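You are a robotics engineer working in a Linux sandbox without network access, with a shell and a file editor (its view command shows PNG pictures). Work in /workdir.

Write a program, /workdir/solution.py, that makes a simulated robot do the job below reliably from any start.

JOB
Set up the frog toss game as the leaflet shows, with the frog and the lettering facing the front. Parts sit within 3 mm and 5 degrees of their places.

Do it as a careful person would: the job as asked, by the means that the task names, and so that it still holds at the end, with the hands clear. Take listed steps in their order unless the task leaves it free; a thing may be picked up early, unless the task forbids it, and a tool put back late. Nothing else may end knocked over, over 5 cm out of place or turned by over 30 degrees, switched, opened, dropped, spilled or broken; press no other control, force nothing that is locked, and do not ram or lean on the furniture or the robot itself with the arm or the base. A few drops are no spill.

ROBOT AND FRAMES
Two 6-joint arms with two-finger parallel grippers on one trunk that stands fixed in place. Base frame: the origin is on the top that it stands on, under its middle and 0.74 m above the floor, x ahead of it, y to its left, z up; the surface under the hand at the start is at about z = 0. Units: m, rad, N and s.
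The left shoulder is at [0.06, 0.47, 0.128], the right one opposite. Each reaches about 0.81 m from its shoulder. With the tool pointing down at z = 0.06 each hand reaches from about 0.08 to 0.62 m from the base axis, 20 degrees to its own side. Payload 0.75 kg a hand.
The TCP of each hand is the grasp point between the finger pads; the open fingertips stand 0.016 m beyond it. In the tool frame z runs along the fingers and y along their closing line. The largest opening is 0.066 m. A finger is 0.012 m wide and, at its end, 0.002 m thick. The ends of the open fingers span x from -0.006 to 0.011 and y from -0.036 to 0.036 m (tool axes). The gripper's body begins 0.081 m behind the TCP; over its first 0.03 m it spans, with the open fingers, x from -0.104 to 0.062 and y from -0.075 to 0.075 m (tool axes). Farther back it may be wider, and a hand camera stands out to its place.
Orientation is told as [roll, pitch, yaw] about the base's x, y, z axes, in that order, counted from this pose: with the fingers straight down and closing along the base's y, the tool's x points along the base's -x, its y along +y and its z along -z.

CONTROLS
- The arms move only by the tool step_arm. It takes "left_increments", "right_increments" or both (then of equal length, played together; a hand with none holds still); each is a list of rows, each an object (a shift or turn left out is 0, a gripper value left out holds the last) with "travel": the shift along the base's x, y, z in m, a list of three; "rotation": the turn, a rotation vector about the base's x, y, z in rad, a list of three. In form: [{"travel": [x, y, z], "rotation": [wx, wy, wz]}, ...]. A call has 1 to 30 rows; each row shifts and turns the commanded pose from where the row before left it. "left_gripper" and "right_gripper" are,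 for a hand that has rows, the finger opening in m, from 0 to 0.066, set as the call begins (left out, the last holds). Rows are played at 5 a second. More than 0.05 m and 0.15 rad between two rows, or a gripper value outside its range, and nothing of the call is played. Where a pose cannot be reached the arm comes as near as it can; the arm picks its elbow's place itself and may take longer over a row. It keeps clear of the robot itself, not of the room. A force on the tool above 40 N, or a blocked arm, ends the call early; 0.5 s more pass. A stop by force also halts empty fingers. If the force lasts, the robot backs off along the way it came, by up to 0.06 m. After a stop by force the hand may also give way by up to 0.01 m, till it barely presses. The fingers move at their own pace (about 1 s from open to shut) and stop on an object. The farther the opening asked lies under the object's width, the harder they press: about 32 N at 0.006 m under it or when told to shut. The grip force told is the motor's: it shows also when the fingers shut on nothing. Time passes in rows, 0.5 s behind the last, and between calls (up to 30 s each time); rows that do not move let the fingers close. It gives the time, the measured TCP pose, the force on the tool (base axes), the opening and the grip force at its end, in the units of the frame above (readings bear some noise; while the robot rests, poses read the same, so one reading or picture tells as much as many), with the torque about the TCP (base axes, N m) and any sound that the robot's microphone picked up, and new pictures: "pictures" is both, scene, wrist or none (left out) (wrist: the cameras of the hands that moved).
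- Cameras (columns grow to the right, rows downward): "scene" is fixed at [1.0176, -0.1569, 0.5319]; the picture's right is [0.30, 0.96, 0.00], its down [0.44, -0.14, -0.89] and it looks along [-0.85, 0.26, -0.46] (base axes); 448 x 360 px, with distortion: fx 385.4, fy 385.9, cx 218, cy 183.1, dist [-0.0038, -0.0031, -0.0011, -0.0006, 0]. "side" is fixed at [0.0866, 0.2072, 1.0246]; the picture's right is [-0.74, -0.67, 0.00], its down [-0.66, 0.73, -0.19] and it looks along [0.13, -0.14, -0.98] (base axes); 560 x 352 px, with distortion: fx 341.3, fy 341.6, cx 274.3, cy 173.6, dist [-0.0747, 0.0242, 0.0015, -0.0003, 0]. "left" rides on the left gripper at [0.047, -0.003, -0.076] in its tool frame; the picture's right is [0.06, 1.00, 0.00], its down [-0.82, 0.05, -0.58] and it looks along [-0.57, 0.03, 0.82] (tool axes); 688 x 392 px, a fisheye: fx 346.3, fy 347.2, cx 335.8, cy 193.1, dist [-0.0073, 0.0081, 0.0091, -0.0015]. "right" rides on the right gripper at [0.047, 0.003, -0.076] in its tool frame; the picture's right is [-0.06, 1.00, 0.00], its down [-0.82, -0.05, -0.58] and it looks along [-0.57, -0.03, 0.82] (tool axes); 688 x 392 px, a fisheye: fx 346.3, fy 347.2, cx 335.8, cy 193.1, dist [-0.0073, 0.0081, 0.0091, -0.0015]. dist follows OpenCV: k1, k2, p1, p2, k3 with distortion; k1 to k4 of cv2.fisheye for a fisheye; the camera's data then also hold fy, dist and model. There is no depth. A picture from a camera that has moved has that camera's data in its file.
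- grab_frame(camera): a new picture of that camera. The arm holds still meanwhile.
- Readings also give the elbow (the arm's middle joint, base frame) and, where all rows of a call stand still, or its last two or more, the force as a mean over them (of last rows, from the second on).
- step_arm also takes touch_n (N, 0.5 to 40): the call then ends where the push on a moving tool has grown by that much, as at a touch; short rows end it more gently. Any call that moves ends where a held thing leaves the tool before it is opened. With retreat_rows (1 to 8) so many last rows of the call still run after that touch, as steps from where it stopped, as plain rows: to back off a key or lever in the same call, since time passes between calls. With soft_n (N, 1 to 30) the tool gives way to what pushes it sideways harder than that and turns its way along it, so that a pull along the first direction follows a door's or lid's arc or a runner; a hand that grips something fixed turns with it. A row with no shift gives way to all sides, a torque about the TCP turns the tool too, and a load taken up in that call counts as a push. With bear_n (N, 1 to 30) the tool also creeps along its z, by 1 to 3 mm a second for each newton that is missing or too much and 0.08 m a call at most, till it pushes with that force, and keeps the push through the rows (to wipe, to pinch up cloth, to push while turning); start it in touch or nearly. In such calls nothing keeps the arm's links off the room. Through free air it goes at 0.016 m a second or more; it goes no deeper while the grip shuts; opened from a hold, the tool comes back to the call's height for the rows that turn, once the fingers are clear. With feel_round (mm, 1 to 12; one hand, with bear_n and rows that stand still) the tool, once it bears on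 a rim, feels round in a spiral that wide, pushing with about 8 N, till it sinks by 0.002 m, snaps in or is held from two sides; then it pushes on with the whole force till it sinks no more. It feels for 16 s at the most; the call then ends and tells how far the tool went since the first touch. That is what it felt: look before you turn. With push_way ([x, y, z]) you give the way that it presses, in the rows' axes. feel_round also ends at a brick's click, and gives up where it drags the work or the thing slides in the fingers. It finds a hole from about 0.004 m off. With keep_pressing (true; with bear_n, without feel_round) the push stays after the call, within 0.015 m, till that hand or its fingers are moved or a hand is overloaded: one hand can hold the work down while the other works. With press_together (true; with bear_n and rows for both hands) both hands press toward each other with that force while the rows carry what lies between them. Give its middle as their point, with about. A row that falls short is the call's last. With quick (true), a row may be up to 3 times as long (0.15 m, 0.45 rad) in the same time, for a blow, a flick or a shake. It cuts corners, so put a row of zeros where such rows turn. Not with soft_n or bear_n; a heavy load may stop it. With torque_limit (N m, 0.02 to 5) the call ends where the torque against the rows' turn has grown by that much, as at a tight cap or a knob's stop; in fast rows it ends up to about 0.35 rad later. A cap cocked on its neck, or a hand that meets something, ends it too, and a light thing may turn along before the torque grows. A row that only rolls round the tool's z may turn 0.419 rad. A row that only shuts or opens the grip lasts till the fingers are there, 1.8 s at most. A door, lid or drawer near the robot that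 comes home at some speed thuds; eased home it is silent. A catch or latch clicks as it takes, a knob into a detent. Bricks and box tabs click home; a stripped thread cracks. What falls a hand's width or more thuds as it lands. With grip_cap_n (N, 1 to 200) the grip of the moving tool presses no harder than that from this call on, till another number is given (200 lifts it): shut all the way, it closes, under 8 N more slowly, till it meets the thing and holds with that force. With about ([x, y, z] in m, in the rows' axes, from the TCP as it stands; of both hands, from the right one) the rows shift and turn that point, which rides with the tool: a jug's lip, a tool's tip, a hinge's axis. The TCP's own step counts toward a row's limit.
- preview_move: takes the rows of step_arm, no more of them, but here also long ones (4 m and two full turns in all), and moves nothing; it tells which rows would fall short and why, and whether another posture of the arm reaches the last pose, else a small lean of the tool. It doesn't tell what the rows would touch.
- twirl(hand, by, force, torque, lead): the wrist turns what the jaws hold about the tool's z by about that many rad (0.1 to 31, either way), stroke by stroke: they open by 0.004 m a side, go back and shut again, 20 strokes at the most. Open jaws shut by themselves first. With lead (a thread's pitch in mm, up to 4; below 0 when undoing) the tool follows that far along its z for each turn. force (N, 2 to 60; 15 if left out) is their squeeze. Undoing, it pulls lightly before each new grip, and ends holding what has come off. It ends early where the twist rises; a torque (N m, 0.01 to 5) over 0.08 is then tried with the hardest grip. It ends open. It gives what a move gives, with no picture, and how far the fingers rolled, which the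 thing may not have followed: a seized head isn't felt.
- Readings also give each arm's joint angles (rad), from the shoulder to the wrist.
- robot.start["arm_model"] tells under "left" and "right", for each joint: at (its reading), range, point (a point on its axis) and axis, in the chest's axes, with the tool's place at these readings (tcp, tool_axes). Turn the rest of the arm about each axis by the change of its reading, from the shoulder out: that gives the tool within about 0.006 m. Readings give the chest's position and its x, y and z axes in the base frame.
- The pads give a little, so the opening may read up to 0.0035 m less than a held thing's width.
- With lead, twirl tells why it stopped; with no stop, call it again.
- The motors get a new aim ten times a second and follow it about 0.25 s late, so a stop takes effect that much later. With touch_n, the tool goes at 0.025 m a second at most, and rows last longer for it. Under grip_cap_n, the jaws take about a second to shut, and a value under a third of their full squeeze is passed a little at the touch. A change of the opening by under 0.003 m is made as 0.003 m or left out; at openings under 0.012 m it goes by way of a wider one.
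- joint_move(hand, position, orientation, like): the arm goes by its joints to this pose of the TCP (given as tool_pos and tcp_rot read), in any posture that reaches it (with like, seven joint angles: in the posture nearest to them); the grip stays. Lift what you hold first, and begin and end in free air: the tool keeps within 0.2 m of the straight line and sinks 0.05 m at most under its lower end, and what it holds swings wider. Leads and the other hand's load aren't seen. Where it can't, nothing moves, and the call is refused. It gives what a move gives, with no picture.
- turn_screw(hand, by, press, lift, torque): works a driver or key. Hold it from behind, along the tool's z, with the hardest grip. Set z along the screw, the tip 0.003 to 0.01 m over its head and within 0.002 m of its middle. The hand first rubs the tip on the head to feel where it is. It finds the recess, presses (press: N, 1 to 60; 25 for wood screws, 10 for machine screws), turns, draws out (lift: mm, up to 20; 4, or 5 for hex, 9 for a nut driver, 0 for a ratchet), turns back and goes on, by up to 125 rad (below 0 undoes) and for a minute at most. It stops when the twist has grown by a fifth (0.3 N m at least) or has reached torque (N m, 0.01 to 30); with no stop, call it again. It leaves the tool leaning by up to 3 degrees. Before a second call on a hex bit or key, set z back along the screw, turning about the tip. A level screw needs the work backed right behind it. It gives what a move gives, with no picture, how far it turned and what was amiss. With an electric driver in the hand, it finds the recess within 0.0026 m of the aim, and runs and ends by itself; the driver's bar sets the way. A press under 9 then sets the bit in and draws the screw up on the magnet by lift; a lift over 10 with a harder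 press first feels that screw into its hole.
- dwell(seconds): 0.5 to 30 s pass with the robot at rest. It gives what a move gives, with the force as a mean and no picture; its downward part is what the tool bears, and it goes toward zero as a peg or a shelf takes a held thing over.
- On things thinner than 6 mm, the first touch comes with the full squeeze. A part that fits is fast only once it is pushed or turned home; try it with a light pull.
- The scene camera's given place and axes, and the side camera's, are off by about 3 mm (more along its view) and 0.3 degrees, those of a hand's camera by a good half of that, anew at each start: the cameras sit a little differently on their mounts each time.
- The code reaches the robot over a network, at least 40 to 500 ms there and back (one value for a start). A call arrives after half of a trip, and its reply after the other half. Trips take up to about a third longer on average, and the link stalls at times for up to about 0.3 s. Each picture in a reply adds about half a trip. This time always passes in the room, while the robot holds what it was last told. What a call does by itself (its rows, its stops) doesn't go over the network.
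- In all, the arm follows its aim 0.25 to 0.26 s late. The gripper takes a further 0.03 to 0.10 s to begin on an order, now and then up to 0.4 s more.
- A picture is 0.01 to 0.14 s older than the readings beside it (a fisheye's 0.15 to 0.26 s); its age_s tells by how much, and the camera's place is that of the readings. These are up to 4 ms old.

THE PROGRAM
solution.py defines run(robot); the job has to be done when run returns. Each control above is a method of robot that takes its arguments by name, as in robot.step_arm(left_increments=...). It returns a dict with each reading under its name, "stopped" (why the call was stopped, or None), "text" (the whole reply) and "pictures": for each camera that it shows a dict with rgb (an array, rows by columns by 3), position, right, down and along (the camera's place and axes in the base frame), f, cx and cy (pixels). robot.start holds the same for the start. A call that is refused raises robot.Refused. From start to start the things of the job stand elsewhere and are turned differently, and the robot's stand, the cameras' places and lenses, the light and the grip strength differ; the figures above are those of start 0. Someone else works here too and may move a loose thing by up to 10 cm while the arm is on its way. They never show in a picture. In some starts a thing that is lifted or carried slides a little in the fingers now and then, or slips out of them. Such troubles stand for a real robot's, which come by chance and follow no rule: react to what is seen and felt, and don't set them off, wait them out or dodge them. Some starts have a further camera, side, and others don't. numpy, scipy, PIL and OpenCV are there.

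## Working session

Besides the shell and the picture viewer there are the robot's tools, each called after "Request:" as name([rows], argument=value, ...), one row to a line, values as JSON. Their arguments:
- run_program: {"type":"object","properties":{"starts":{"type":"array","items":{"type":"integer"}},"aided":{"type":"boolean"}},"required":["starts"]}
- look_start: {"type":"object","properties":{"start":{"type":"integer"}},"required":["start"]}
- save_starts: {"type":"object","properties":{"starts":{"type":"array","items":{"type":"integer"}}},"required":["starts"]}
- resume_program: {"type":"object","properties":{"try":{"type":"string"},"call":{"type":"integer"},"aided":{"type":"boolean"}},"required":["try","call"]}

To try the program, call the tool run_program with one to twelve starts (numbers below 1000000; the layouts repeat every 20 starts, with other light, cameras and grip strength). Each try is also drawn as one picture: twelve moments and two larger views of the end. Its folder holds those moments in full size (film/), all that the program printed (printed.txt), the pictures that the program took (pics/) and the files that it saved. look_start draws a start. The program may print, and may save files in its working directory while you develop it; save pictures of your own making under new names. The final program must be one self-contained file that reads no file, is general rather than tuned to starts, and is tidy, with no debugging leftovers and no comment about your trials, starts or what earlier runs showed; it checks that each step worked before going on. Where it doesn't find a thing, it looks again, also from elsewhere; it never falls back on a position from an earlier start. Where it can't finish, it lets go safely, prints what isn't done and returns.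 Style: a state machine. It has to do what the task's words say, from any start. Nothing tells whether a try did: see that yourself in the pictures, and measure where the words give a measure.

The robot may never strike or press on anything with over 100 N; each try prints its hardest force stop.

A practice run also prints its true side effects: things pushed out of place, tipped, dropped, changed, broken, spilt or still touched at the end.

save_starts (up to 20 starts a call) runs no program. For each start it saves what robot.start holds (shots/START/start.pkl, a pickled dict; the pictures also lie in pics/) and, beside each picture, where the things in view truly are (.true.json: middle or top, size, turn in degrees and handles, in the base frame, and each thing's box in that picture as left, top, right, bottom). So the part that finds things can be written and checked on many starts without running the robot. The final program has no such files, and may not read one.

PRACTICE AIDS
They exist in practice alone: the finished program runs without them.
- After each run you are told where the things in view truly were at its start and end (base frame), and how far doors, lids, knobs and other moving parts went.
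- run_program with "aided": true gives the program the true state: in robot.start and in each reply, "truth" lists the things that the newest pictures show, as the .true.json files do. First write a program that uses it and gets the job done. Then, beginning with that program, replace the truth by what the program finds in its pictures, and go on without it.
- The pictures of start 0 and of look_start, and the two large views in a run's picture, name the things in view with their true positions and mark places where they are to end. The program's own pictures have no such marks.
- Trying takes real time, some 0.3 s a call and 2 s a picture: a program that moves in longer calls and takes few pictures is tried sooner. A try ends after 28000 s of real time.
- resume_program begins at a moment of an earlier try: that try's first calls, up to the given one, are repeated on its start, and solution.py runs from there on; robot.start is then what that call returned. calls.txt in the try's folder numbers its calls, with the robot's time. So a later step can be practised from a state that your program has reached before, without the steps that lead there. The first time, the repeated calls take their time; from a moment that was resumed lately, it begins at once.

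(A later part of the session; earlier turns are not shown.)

```bash
cd /workdir && ls && wc -l src/*.py
```

```text
a1.py
a2.py
a3.py
a4.py
build.sh
c1.py
c2.py
c3.py
d1.py
d2.py
d3.py
d4.py
d5.py
d6.py
d7.py
ed.py
l1.py
lg.py
m2.py
m3.py
m4.py
m_board.py
m_finger.py
m_frog.py
m_hoop.py
m_stand.py
m_wall.py
m_wheel.py
mont.py
mt.py
o1.py
off.py
p1.py
pics
r1.py
runs
s1.py
s2.py
s3.py
shots
show.py
solution.py
src
start0
t_table.py
v
w1.py
x1.py
x2.py
x3.py
x4.py
x5.py
x6.py
x7.py
xb.py
   152 src/arm.py
   181 src/body.py
    50 src/cam.py
   200 src/fit.py
   141 src/hands.py
   103 src/job.py
   161 src/kin.py
    91 src/parts.py
   136 src/plan.py
   143 src/rig.py
   167 src/room.py
   175 src/scout.py
   118 src/search.py
   157 src/shapes.py
   115 src/survey.py
    66 src/x_base.py
    85 src/x_collect.py
    71 src/x_dev.py
  2312 total
```

```bash
cd /workdir && cat src/job.py src/hands.py
```

```text
# ---------------------------------------------------------------- the job, as a state machine

class Job:
    """Each state is a method that returns the next one."""

    def __init__(self, robot):
        self.parts = parts_in_order()
        self.table, holders = Thing("game table", TABLE), holders_of(self.parts)
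        self.rig = Rig(robot, [self.table, Thing("leaflet", LEAFLET), *holders, *self.parts])
        self.room = self.rig.room
        self.scout = Scout(self.rig, self.parts, holders)
        self.planner = Planner(self.room)
        self.hands = Hands(self.rig, self.scout)
        self.part, self.views, self.troubles = None, [], 0

    @property
    def holder(self):
        return next((arm for arm in self.rig.arms if arm.load), None)

    def run(self):
        state = self.calibrate
        while state:
            self.rig.note("STATE", state.__name__, self.part and self.part.name)
            try:
                state = state()
            except (Trouble, self.rig.robot.Refused) as trouble:
                print("trouble:", trouble)
                state = self.recover

    def calibrate(self):
        self.views = Calibration(self.rig).run()
        return self.survey

    def survey(self):
        self.scout.survey(self.views)
        return self.choose

    def choose(self):
        self.part = part = next((part for part in self.parts if part.place is None), None)
        if part is None:
            return self.finish
        free = [place for place in part.places if not any(other.place is place for other in self.parts)]
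        part.place = max(free, key=lambda place: 0 if part.T is None else norm(apply(self.table.T, place[:3, 3]) - part.centre))
        self.troubles = 0
        return self.find

    def find(self):
        self.views = self.scout.find(self.part)
        return self.pick

    def pick(self):
        for choice in self.planner.picks(self.part, [arm for arm in self.rig.arms if not arm.load]):
            self.rig.note("choice", choice.arm.side, choice.width, choice.opening, choice.cost, 1000 * apply(choice.grasp, BITE), choice.grasp[:3, 2])
            try:
                self.hands.take(self.part, choice, self.views)
                return self.carry
            except NoWay:
                continue
        raise Trouble(f"there is no way to take the {self.part.name}")

    def carry(self):
        arm, part = self.holder, self.part
        cost, twin, self.opening = (a[0] for a in self.planner.placing(arm, part, arm.grasp[None], np.array([arm.width])))
        self.rig.note("placing", cost)
        if cost > 6:
            return self.offer
        self.twin = part.twins[twin]
        above = moved(self.table.T @ pose(part.lead_in) @ part.place @ self.twin, (part.depth + 0.02) * UP)
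        self.rig.go(arm, arm.solve(above @ arm.grasp))
        return self.insert

    def offer(self):
        arm, part = self.holder, self.part
        giver, other = Choice(arm, arm.grasp, arm.width, arm.width, 0), self.room.other(arm)
        meeting = (self.planner.meeting(part, giver, self.planner.takers(other, part))
                   or self.planner.meeting(part, giver, self.planner.takers(other, part, False)))
        if meeting is None:
            raise Trouble(f"there is no way to hand over the {part.name}")
        self.rig.go(arm, meeting[0])
        return self.find

    def insert(self):
        self.hands.insert(self.holder, self.twin)
        return self.release

    def release(self):
        self.hands.release(self.holder, self.opening)
        part = self.part
        self.rig.note("placed", part.name, 1000 * twist(part.T, self.table.T @ part.place @ self.twin))
        return self.choose

    def recover(self):
        return None

    def finish(self):
        for arm in self.rig.arms:
            self.rig.park(arm)


def run(robot):
    Job(robot).run()


# ---------------------------------------------------------------- taking parts and putting them in

class Hands:
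    """The moves that touch a part."""

    def __init__(self, rig, scout):
        self.rig, self.room, self.scout = rig, rig.room, scout
        self.table = self.room.things["game table"]

    @staticmethod
    def looseness(arm, scale=1.0):
        """Covariance of a held part's pose: it shifts along the fingers' faces and turns round the line between them."""
        R, lever = arm.tool[:3, :3], arm.load.T[:3, 3] - apply(arm.tool, BITE)
        J = np.block([[R, np.cross(R.T, lever).T], [np.zeros((3, 3)), R]])
        return scale ** 2 * J @ spread([0.002, 0.001, 0.002], [0.03, 0.07, 0.03]) @ J.T

    def close_on(self, part, choice, views):
        """Bring the open fingers round a part and shut them."""
        rig, arm = self.rig, choice.arm
        rig.grip(arm, min(choice.opening, arm.opening))
        view = rig.go(arm, arm.solve(part.T @ choice.grasp @ pose(-BACK_OFF * UP)), choice.opening, look=True)
        view.doubt = spread(0.0003, 0.0015)
        if not self.scout.refit(part, [view] + views):
            raise Trouble(f"the {part.name} is no longer where it was")
        for back, tolerance in ((0.016, 0.0015), (0, 0.001)):
            tool = part.T @ choice.grasp @ pose(-back * UP)
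            rig.line(arm, tool)
            miss = rig.settle(arm, tool, tolerance, BITE, 4)
        rig.look(arm)
        rig.grip(arm, 0)
        rig.note("closed", part.name, miss, choice.width, arm.opening, 1000 * twist(arm.tool, tool))
        if not choice.width - 0.0045 < arm.opening < choice.width + 0.003:
            rig.grip(arm, choice.opening)
            self.back_off(arm)
            raise Trouble(f"the fingers did not close on the {part.name} as they should")
        # The fingers centre the part and square it up; along their faces it stays where it was.
        off = twist(inv(part.T @ choice.grasp) @ arm.tool, np.eye(4)) * [1, 0, 1, 0, 1, 0]
        return choice.grasp @ pose(off[:3], rot(off[3:]))

    def back_off(self, arm):
        self.rig.line(arm, arm.at(arm.goal) @ pose(-BACK_OFF * UP))

    def take(self, part, choice, views):
        """Take a part from where it lies, or from the other hand."""
        rig, arm, giver = self.rig, choice.arm, self.room.other(choice.arm)
        grasp = self.close_on(part, choice, views)
        arm.load, arm.grasp, arm.width = part, grasp, choice.width
        if giver.load:
            giver.load = None
            rig.grip(giver, min(giver.width + 0.012, WIDE))
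            self.back_off(giver)
        else:
            rig.line(arm, moved(arm.at(arm.goal), LIFT * UP), 0.005)
        self.scout.refit(part, [rig.look(arm)], self.looseness(arm))

    def measure(self, arm):
        """Find the table and a held part in new pictures of both hands."""
        part = arm.load
        views = [self.rig.look(hand) for hand in (self.room.other(arm), arm)]
        found = fit(TABLE, self.table.T, spread([0.001, 0.001, 1e-4], [1e-4, 1e-4, 0.003]), views, self.table.name, (8, 5, 3, 3))
        self.rig.note("table", found.share, found.matched, 1000 * twist(found.T, self.table.T), [1000 * twist(c, v.camera) for c, v in zip(found.cameras, views)])
        if not found.good():
            raise Trouble("the game table is no longer where it was")
        self.table.T = found.T
        firmness = np.linalg.inv(found.covariance)
        for k, view in enumerate(views, 1):
            view.camera = found.cameras[k - 1]
            view.doubt = np.linalg.inv(firmness[6 * k:6 * k + 6, 6 * k:6 * k + 6])
        if not any(self.scout.refit(part, views, self.looseness(arm, scale)) for scale in (1, 3)):
            raise Trouble(f"the {part.name} is not seen in the hand")

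    def watch(self, arm, T):
        """Bring the other hand's camera where it sees the table and the foot of a held part on its way to pose T."""
        part = arm.load
        points = apply(moved(T, (part.depth + 0.003) * UP), part.body.skin(0.007))
        points = points[points[:, 2] < TOP + 0.06][::1 + len(points) // 400]
        cloth = apply(self.table.T, TABLE.cloth[::7] + 0.003 * UP)
        cloth = cloth[np.argsort(norm(cloth - T[:3, 3]))[:250]][::250 // min(250, len(points) // 2)]
        own = unit((arm.tool @ arm.mount)[:3, 3] - T[:3, 3])
        reach = 0.115 + 0.6 * part.body.radius

        def liking(toward, Q):
            return norm(np.cross(toward, own)) - 1.5 * np.abs(toward[:, 2] - 0.6) - np.abs(np.abs(toward @ T[:3, 1]) - 0.65)

        if not self.rig.observe(self.room.other(arm), np.vstack([points, cloth]), reach + np.array([0, 0.04, 0.09]), liking, [part], 0.5):
            raise Trouble(f"the other hand can't get to see the {part.name}")

    def insert(self, arm, twin):
        """Lower a part until it is in. The same stroke is repeated, each time aimed off by what it last missed."""
        rig, part = self.rig, arm.load
        aim_off = np.zeros(6)
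        feet = pose(part.feet.mean(0))

        def place():
            return self.table.T @ part.place @ twin

        def tool(height):
            return moved(place() @ feet, aim_off[:3] + height * UP, aim_off[3:]) @ inv(feet) @ arm.grasp

        def heights():
            return (apply(part.T, part.feet) - apply(place(), part.feet))[:, 2]

        def show(tag):
            miss = (apply(part.T, part.feet) - apply(place(), part.feet)) @ self.table.T[:3, :3]
            rig.note(tag, 1000 * miss.ravel(), 1000 * twist(part.T, place())[3:], "q", 1000 * (arm.goal - arm.q), arm.force, "sd", 1000 * np.sqrt(np.diag(part.doubt)[:3]))

        self.watch(arm, place())
        self.measure(arm)
        show("above")
        # Every joint comes in from the same side each time, so that its friction holds it back alike.
        run_up = arm.solve(moved(tool(part.depth + 0.01), self.table.T[:3, :3] @ part.lead_in / 3)) - arm.solve(tool(part.depth + 0.004))
        run_up = np.copysign(np.maximum(np.abs(run_up), 0.005), run_up)
        for attempt in range(12):
            low = 0.004 if attempt == 0 else -0.006
            if attempt:
                rig.line(arm, moved(arm.at(arm.goal), (part.depth + 0.003 - height) * UP), 0.004)
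            start = arm.solve(tool(part.depth + 0.004 + max(low, 0)))
            rig.drive({arm: [*np.linspace(arm.goal, start + run_up, 4)[1:], start + run_up, start + run_up / 2, start]})
            height = part.depth + low
            rig.line(arm, tool(height), 0.002)
            self.measure(arm)
            show("probe")
            if heights().max() < part.depth - 0.0035:
                break
            miss = twist(part.T @ feet, moved(place() @ feet, height * UP))
            touching = heights().min() < part.depth + 0.0007
            aim_off -= miss * ([0.8, 0.8, 0, 0, 0, 0.8] if touching else 1)
        else:
            raise Trouble(f"the {part.name} did not go in")
        rig.line(arm, tool(-0.002), 0.002)
        self.measure(arm)
        show("down")

    def release(self, arm, opening):
        part = arm.load
        arm.load = None
        self.rig.grip(arm, opening)
        self.back_off(arm)
        self.scout.refit(part, [self.rig.look(hand) for hand in (self.room.other(arm), arm)], spread(0.002, 0.03))
```

```bash
cd /workdir && cat src/kin.py src/cam.py src/body.py
```

```text
"""Sets up the frog toss game with two arms and their hand cameras.

The hands look over the desk, and the arms are calibrated on the game table. Then each part goes
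through the same states: find, pick, hand over if need be, carry, insert, release, check.
All poses are 4 x 4 matrices in the base frame, in metres, unless said otherwise.
"""
from functools import lru_cache
from itertools import combinations

import cv2
import numpy as np
from scipy.optimize import least_squares
from scipy.spatial import ConvexHull
from scipy.spatial.transform import Rotation


# ---------------------------------------------------------------- poses, one or many at a time

UP = np.array([0.0, 0.0, 1.0])
TOOL_DOWN = np.diag([-1.0, 1.0, -1.0])


def norm(v):
    return np.linalg.norm(v, axis=-1)


def unit(v):
    v = np.asarray(v, float)
    return v / np.maximum(norm(v), 1e-12)[..., None]


def rot(w):
    """Rotation matrix of a rotation vector."""
    return Rotation.from_rotvec(np.array(w, float)).as_matrix()


def rotvec(R):
    return Rotation.from_matrix(R[..., :3, :3]).as_rotvec()


def angle(A, B):
    """Angle between the orientations of two poses."""
    return np.arccos(np.clip((np.sum(A[..., :3, :3] * B[..., :3, :3], axis=(-1, -2)) - 1) / 2, -1, 1))


def about(axis, a):
    i, j = (axis + 1) % 3, (axis + 2) % 3
    R = np.zeros(np.shape(a) + (3, 3))
    R[..., axis, axis] = 1
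    R[..., i, i] = R[..., j, j] = np.cos(a)
    R[..., j, i] = np.sin(a)
    R[..., i, j] = -np.sin(a)
    return R


def Rx(a):
    return about(0, a)


def Ry(a):
    return about(1, a)


def Rz(a):
    return about(2, a)


def pose(p=(0, 0, 0), R=np.eye(3)):
    T = np.zeros(np.broadcast_shapes(np.shape(p)[:-1], R.shape[:-2]) + (4, 4))
    T[..., :3, :3], T[..., :3, 3], T[..., 3, 3] = R[..., :3, :3], p, 1
    return T


def inv(T):
    R = np.swapaxes(T[..., :3, :3], -1, -2)
    return pose(-(R @ T[..., :3, 3:])[..., 0], R)


def apply(T, P):
    """Points P carried by T; many poses give one set of points each."""
    P = np.asarray(P, float)
    shift = T[..., :3, 3] if P.ndim == 1 else T[..., None, :3, 3]
    return P @ np.swapaxes(T[..., :3, :3], -1, -2) + shift


def moved(T, shift=(0, 0, 0), turn=(0, 0, 0)):
    """T shifted, and turned about its own origin, both in the outer axes."""
    return pose(T[..., :3, 3] + shift, rot(turn) @ T[..., :3, :3])


def twist(A, B):
    """The shift and turn that take pose B to pose A."""
    return np.concatenate([A[..., :3, 3] - B[..., :3, 3], rotvec(A @ inv(B))], -1)


def between(A, B, t):
    """The pose at share t of the straight way from A to B."""
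    d = np.multiply.outer(t, twist(B, A))
    return moved(A, d[..., :3], d[..., 3:])


def yaw_of(T):
    return float(np.arctan2(T[1, 0], T[0, 0]))


def flat(x, y, yaw, z=0.0):
    return pose((x, y, z), Rz(yaw))


def grid(*axes):
    """Every combination of the values, as one flat array per axis."""
    return [a.ravel() for a in np.meshgrid(*axes, indexing="ij")]


# ---------------------------------------------------------------- arm kinematics

UPPER = np.array([0.05955, 0.0, 0.3])
FOREARM = 0.3
HAND = 0.1998


def forward(base, q):
    """Tool pose, and a point on and the direction of each joint's axis; base is the shoulder's pose."""
    shoulder = base[:3, 3]
    R0 = base[:3, :3] @ Rz(q[..., 0])
    R1 = R0 @ Ry(q[..., 1])
    R2 = R1 @ Ry(q[..., 2])
    R3 = R2 @ Rz(q[..., 3])
    R5 = R3 @ Ry(q[..., 4]) @ Rz(q[..., 5])
    elbow = shoulder + R1 @ UPPER
    wrist = elbow + R2[..., 2] * FOREARM
    shoulder = np.broadcast_to(shoulder, elbow.shape)
    points = np.stack([shoulder, shoulder, elbow, wrist, wrist, wrist], -2)
    axes = np.stack([R0[..., 2], R0[..., 1], R0[..., 1], R2[..., 2], R3[..., 1], R5[..., 2]], -2)
    return pose(wrist + R5[..., 2] * HAND, R5), points, axes


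def inverse(base, T):
    """Joint angles for a tool pose, with the elbow up; the arm is stretched where it can't reach."""
    T = inv(base) @ T
    w = T[..., :3, 3] - HAND * T[..., :3, 2]
    upper, lean = norm(UPPER), np.arctan2(UPPER[0], UPPER[2])
    bend = np.arccos(np.clip((norm(w) ** 2 - upper ** 2 - FOREARM ** 2) / (2 * upper * FOREARM), -1, 1))
    q0 = np.arctan2(w[..., 1], w[..., 0])
    q1 = (np.arctan2(norm(w[..., :2]), w[..., 2]) - lean
          - np.arctan2(FOREARM * np.sin(bend), upper + FOREARM * np.cos(bend)))
    q2 = bend + lean
    M = np.swapaxes(Rz(q0) @ Ry(q1 + q2), -1, -2) @ T[..., :3, :3]
    return np.stack([q0, q1, q2, np.arctan2(M[..., 1, 2], M[..., 0, 2]),
                     np.arccos(np.clip(M[..., 2, 2], -1, 1)), np.arctan2(M[..., 2, 1], -M[..., 2, 0])], -1)


def gravity(q):
    """Roughly the torque that the arm's own weight puts on each joint."""
    T, points, axes = forward(np.eye(4), q)
    masses = [(0.8, points[2] / 2), (0.6, (points[2] + points[3]) / 2), (0.8, points[3] + 0.08 * T[:3, 2])]
    torque = np.zeros(6)
    for k, (mass, centre) in enumerate(masses):
        borne_by = np.arange(6) <= (1, 2, 5)[k]
        torque += borne_by * np.sum(axes * np.cross(centre - points, -9.81 * mass * UP), 1)
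    return torque


# ---------------------------------------------------------------- pictures

class Lens:
    """The fisheye model of a hand camera."""

    def __init__(self, picture):
        self.f = np.array([picture["f"], picture.get("fy", picture["f"])], float)
        self.c = np.array([picture["cx"], picture["cy"]], float)
        self.k = np.array(picture["dist"], float)[:4]
        self.height, self.width = picture["rgb"].shape[:2]

    def _bent(self, t):
        k, s = self.k, t * t
        return t * (1 + s * (k[0] + s * (k[1] + s * (k[2] + s * k[3]))))

    def pixels(self, P):
        """Pixels of points given in the camera's axes."""
        r = np.hypot(P[..., 0], P[..., 1]) + 1e-12
        t = np.arctan2(r, P[..., 2])
        bent = self._bent(np.minimum(t, 1.5)) + np.maximum(t - 1.5, 0)
        return P[..., :2] * (bent / r)[..., None] * self.f + self.c

    def rays(self, uv):
        """Unit rays, in the camera's axes, of pixels."""
        m = (np.asarray(uv, float) - self.c) / self.f
        d = norm(m) + 1e-12
        t = d.copy()
        for _ in range(5):
            t += d - self._bent(t)
        return np.concatenate([m * (np.sin(t) / d)[..., None], np.cos(t)[..., None]], axis=-1)


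def camera_pose(picture):
    axes = np.array([picture["right"], picture["down"], picture["along"]], float).T
    u, _, vt = np.linalg.svd(axes)
    return pose(picture["position"], u @ vt)


def sample(image, uv):
    """Bilinear samples of an image at an array of pixels."""
    shape = uv.shape[:-1]
    m = uv.reshape(-1, 2).astype(np.float32)
    n = len(m)
    if n == 0:
        return np.zeros(shape + image.shape[2:], np.float32)
    m = np.concatenate([m, np.zeros((-n % 512, 2), np.float32)]).reshape(-1, 512, 2)
    out = cv2.remap(image, m, None, cv2.INTER_LINEAR, borderMode=cv2.BORDER_REPLICATE)
    return out.reshape((-1,) + image.shape[2:])[:n].reshape(shape + image.shape[2:])


# ---------------------------------------------------------------- rigid shapes

PLAIN, GREEN, RED, BLUE, YELLOW, WHITE, STEEL, MINT, DARK, PRINT = range(10)


class Body:
    """A rigid shape: convex hulls (paint, corners) and ellipsoids (paint, centre, 3 x 3 half axes).

    marks are outlines drawn on a face that looks along +z: points, and normals that leave the paint.
    """

    def __init__(self, hulls, blobs=(), marks=None, step=0.002):
        self.hulls = [(paint, np.array(corners, float)) for paint, corners in hulls]
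        self.blobs = [(paint, np.array(c, float), np.array(A, float)) for paint, c, A in blobs]
        self.marks, self.step = marks, step
        self.paints = np.array([s[0] for s in self.hulls + self.blobs])
        self.faces = [self._faces(corners) for _, corners in self.hulls]
        most = max(len(f) for f in self.faces)
        self.planes = np.array([np.resize(f, (most, 4)) for f in self.faces], np.float32)
        self.corners = np.vstack([c for _, c in self.hulls] + [c + ball(60) @ A.T for _, c, A in self.blobs])
        self.low, self.high = self.corners.min(0), self.corners.max(0)
        self.middle = (self.low + self.high) / 2
        self.radius = norm(self.corners - self.middle).max()
        self._edges, self._skins = None, {}

    @staticmethod
    def _faces(corners):
        faces = []
        for plane in ConvexHull(corners).equations:
            if all(np.abs(plane - other).max() > 1e-6 for other in faces):
                faces.append(plane)
        return np.array(faces)

    def edges(self):
        """Points along the hulls' edges: place, tangent, the two face normals and the paint."""
        if self._edges is None:
            rows = []
            for (paint, corners), faces in zip(self.hulls, self.faces):
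                on = np.abs(corners @ faces[:, :3].T + faces[:, 3]) < 1e-6
                for i, j in combinations(range(len(faces)), 2):
                    ends = corners[on[:, i] & on[:, j]]
                    if len(ends) < 2:
                        continue
                    tangent = unit(np.cross(faces[i, :3], faces[j, :3]))
                    a, b = ends[np.argmin(ends @ tangent)], ends[np.argmax(ends @ tangent)]
                    n = max(1, int(norm(b - a) / self.step))
                    rows += [np.r_[a + (b - a) * (k + 0.5) / n, tangent, faces[i, :3], faces[j, :3], paint]
                             for k in range(n)]
            e = np.array(rows)
            free = [self.distance(e[:, :3] + 3e-4 * unit(a - b * np.sum(a * b, 1)[:, None]) - 1e-4 * b) > 0
                    for a, b in ((e[:, 6:9], e[:, 9:12]), (e[:, 9:12], e[:, 6:9]))]
            self._edges = e[free[0] & free[1]]
        return self._edges

    def outline(self, eye):
        """What would show as an edge from eye: points, outward normals, paints, and which are creases."""
        e = self.edges()
        sight = e[:, :3] - eye
        one, two = np.sum(e[:, 6:9] * sight, 1) < 0, np.sum(e[:, 9:12] * sight, 1) < 0
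        keep = (one != two) | (one & (np.sum(e[:, 6:9] * e[:, 9:12], 1) < 0.6))
        e, sight = e[keep], sight[keep]
        out = unit(np.cross(e[:, 3:6], sight))
        out *= np.where(np.sum(out * (e[:, 6:9] + e[:, 9:12]), 1) < 0, -1, 1)[:, None]
        # Red lacquer that faces up turns white at a glancing angle, so the outline there has no sure colour.
        face = np.where(one[keep, None], e[:, 6:9], e[:, 9:12])
        glancing = (e[:, 12] == RED) & (face[:, 2] > 0.5) & (np.abs(np.sum(face * unit(sight), 1) + 0.33) < 0.28)
        found = [(e[:, :3], out, np.where(glancing, PLAIN, e[:, 12]), (one & two)[keep])]
        for paint, centre, A in self.blobs:
            back = np.linalg.inv(A)
            v = back @ (eye - centre)
            n = int(2 * np.pi * np.linalg.norm(A) / np.sqrt(3) / self.step)
            a = np.arange(n)[:, None] * 2 * np.pi / n
            u, w = across(v)
            s = v / (v @ v) + np.sqrt(max(0, 1 - 1 / (v @ v))) * (np.cos(a) * u + np.sin(a) * w)
            found.append((centre + s @ A.T, unit(s @ back), np.full(n, paint), np.zeros(n, bool)))
        P, out, paint, crease = (np.concatenate(x) for x in zip(*found))
        return P, out, paint.astype(int), crease

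    def first_hit(self, eye, rays):
        """How far each unit ray goes before it meets the body, and the paint there."""
        far, paint = np.full(len(rays), np.inf), np.full(len(rays), -1)
        to = self.middle - eye
        near = np.flatnonzero(rays @ to > np.sqrt(to @ to - self.radius ** 2)) \
            if to @ to > self.radius ** 2 else np.arange(len(rays))
        if len(near) == 0:
            return far, paint
        r = rays[near]
        normals = self.planes[..., :3].transpose(1, 0, 2)
        slope = normals @ r.T.astype(np.float32)
        slope[slope == 0] = 1e-12
        t = -(normals @ eye + self.planes[..., 3].T).astype(np.float32)[..., None] / slope
        enter, leave = np.where(slope < 0, t, -np.inf).max(0), np.where(slope > 0, t, np.inf).min(0)
        hits = [np.where((enter < leave) & (enter > 0), enter, np.inf)]
        for _, centre, A in self.blobs:
            back = np.linalg.inv(A)
            o, d = back @ (eye - centre), r @ back.T
            a, b = np.sum(d * d, 1), d @ o
            root = b * b - a * (o @ o - 1)
            hits.append(np.where((root > 0) & (b < 0), (-b - np.sqrt(np.abs(root))) / a, np.inf)[None])
        hits = np.vstack(hits)
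        far[near] = hits.min(0)
        paint[near] = np.where(np.isfinite(far[near]), self.paints[hits.argmin(0)], -1)
        return far, paint

    def distance(self, P):
        """Signed distance of points from the body; never more than the true one."""
        normals = self.planes[..., :3].transpose(1, 0, 2)
        d = (normals @ P.T.astype(np.float32) + self.planes[..., 3].T[..., None]).max(0).min(0)
        for _, centre, A in self.blobs:
            back = np.linalg.inv(A)
            s = (P - centre) @ back.T
            k = norm(s)
            d = np.minimum(d, k * (k - 1) / (norm(s @ back) + 1e-9))
        return d

    def skin(self, step, paint=None):
        """Points about a step apart that cover the surface."""
        if (step, paint) not in self._skins:
            points = [c + ball(int(5 * np.sum(A * A) / step ** 2) + 6) @ A.T
                      for p, c, A in self.blobs if paint in (None, p)]
            for (p, corners), faces in zip(self.hulls, self.faces):
                if paint not in (None, p):
                    continue
                points.insert(0, corners)
                for face in faces:
                    rim = corners[np.abs(corners @ face[:3] + face[3]) < 1e-6]
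                    u, w = across(face[:3])
                    rim = rim[np.argsort(np.arctan2((rim - rim.mean(0)) @ w, (rim - rim.mean(0)) @ u))]
                    points += [np.linspace(a, b, int(norm(b - a) / step) + 2)
                               for a, b in zip(rim, np.roll(rim, 1, 0))]
                    grid = np.array([rim.mean(0)]) + np.reshape([
                        a * u + b * w for a in np.arange(*np.sort((rim - rim.mean(0)) @ u)[[0, -1]], step)
                        for b in np.arange(*np.sort((rim - rim.mean(0)) @ w)[[0, -1]], step)], (-1, 3))
                    points.append(grid[(grid @ faces[:, :3].T + faces[:, 3]).max(1) < 1e-6])
            P = np.vstack(points)
            P = P[self.distance(P) > -0.001]
            self._skins[step, paint] = P[np.unique(np.round(P / (0.6 * step)), axis=0, return_index=True)[1]]
        return self._skins[step, paint]


def ball(n):
    """n directions spread evenly."""
    z = 1 - (2 * np.arange(n) + 1) / n
    a = np.arange(n) * np.pi * (3 - np.sqrt(5))
    return np.stack([np.sqrt(1 - z * z) * np.cos(a), np.sqrt(1 - z * z) * np.sin(a), z], 1)


def across(v):
    """Two unit vectors square to v and to each other."""
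    u = unit(np.cross(v, np.eye(3)[np.argmin(np.abs(v))]))
    return u, np.cross(unit(v), u)


# Shapes are written in millimetres.

def box(x, y, z):
    return np.array([(a, b, c) for a in x for b in y for c in z]) / 1000


def plate(outline, y):
    """An outline in x and z, drawn out along y."""
    return np.array([(a, b, c) for a, c in outline for b in y]) / 1000


def peg(x, y, length, width, depth, taper, lead):
    """A peg that hangs from z = 0 and narrows by taper a side over its last lead."""
    a, b = np.array([-length, length]) / 2, np.array([-width, width]) / 2
    return np.vstack([box(x + a, y + b, (0, lead - depth)),
                      box(x + a - np.sign(a) * taper, y + b - np.sign(b) * taper, (-depth,))])


def rod(a, b, radius, sides=8):
    u, w = across(np.subtract(b, a))
    ring = [radius * (np.cos(t) * u + np.sin(t) * w) for t in np.arange(sides) * 2 * np.pi / sides]
    return np.vstack([np.add(a, ring), np.add(b, ring)]) / 1000


def egg(paint, centre, radii, lean=0.0):
    return paint, np.array(centre) / 1000, Rx(lean) @ np.diag(radii) / 1000
```

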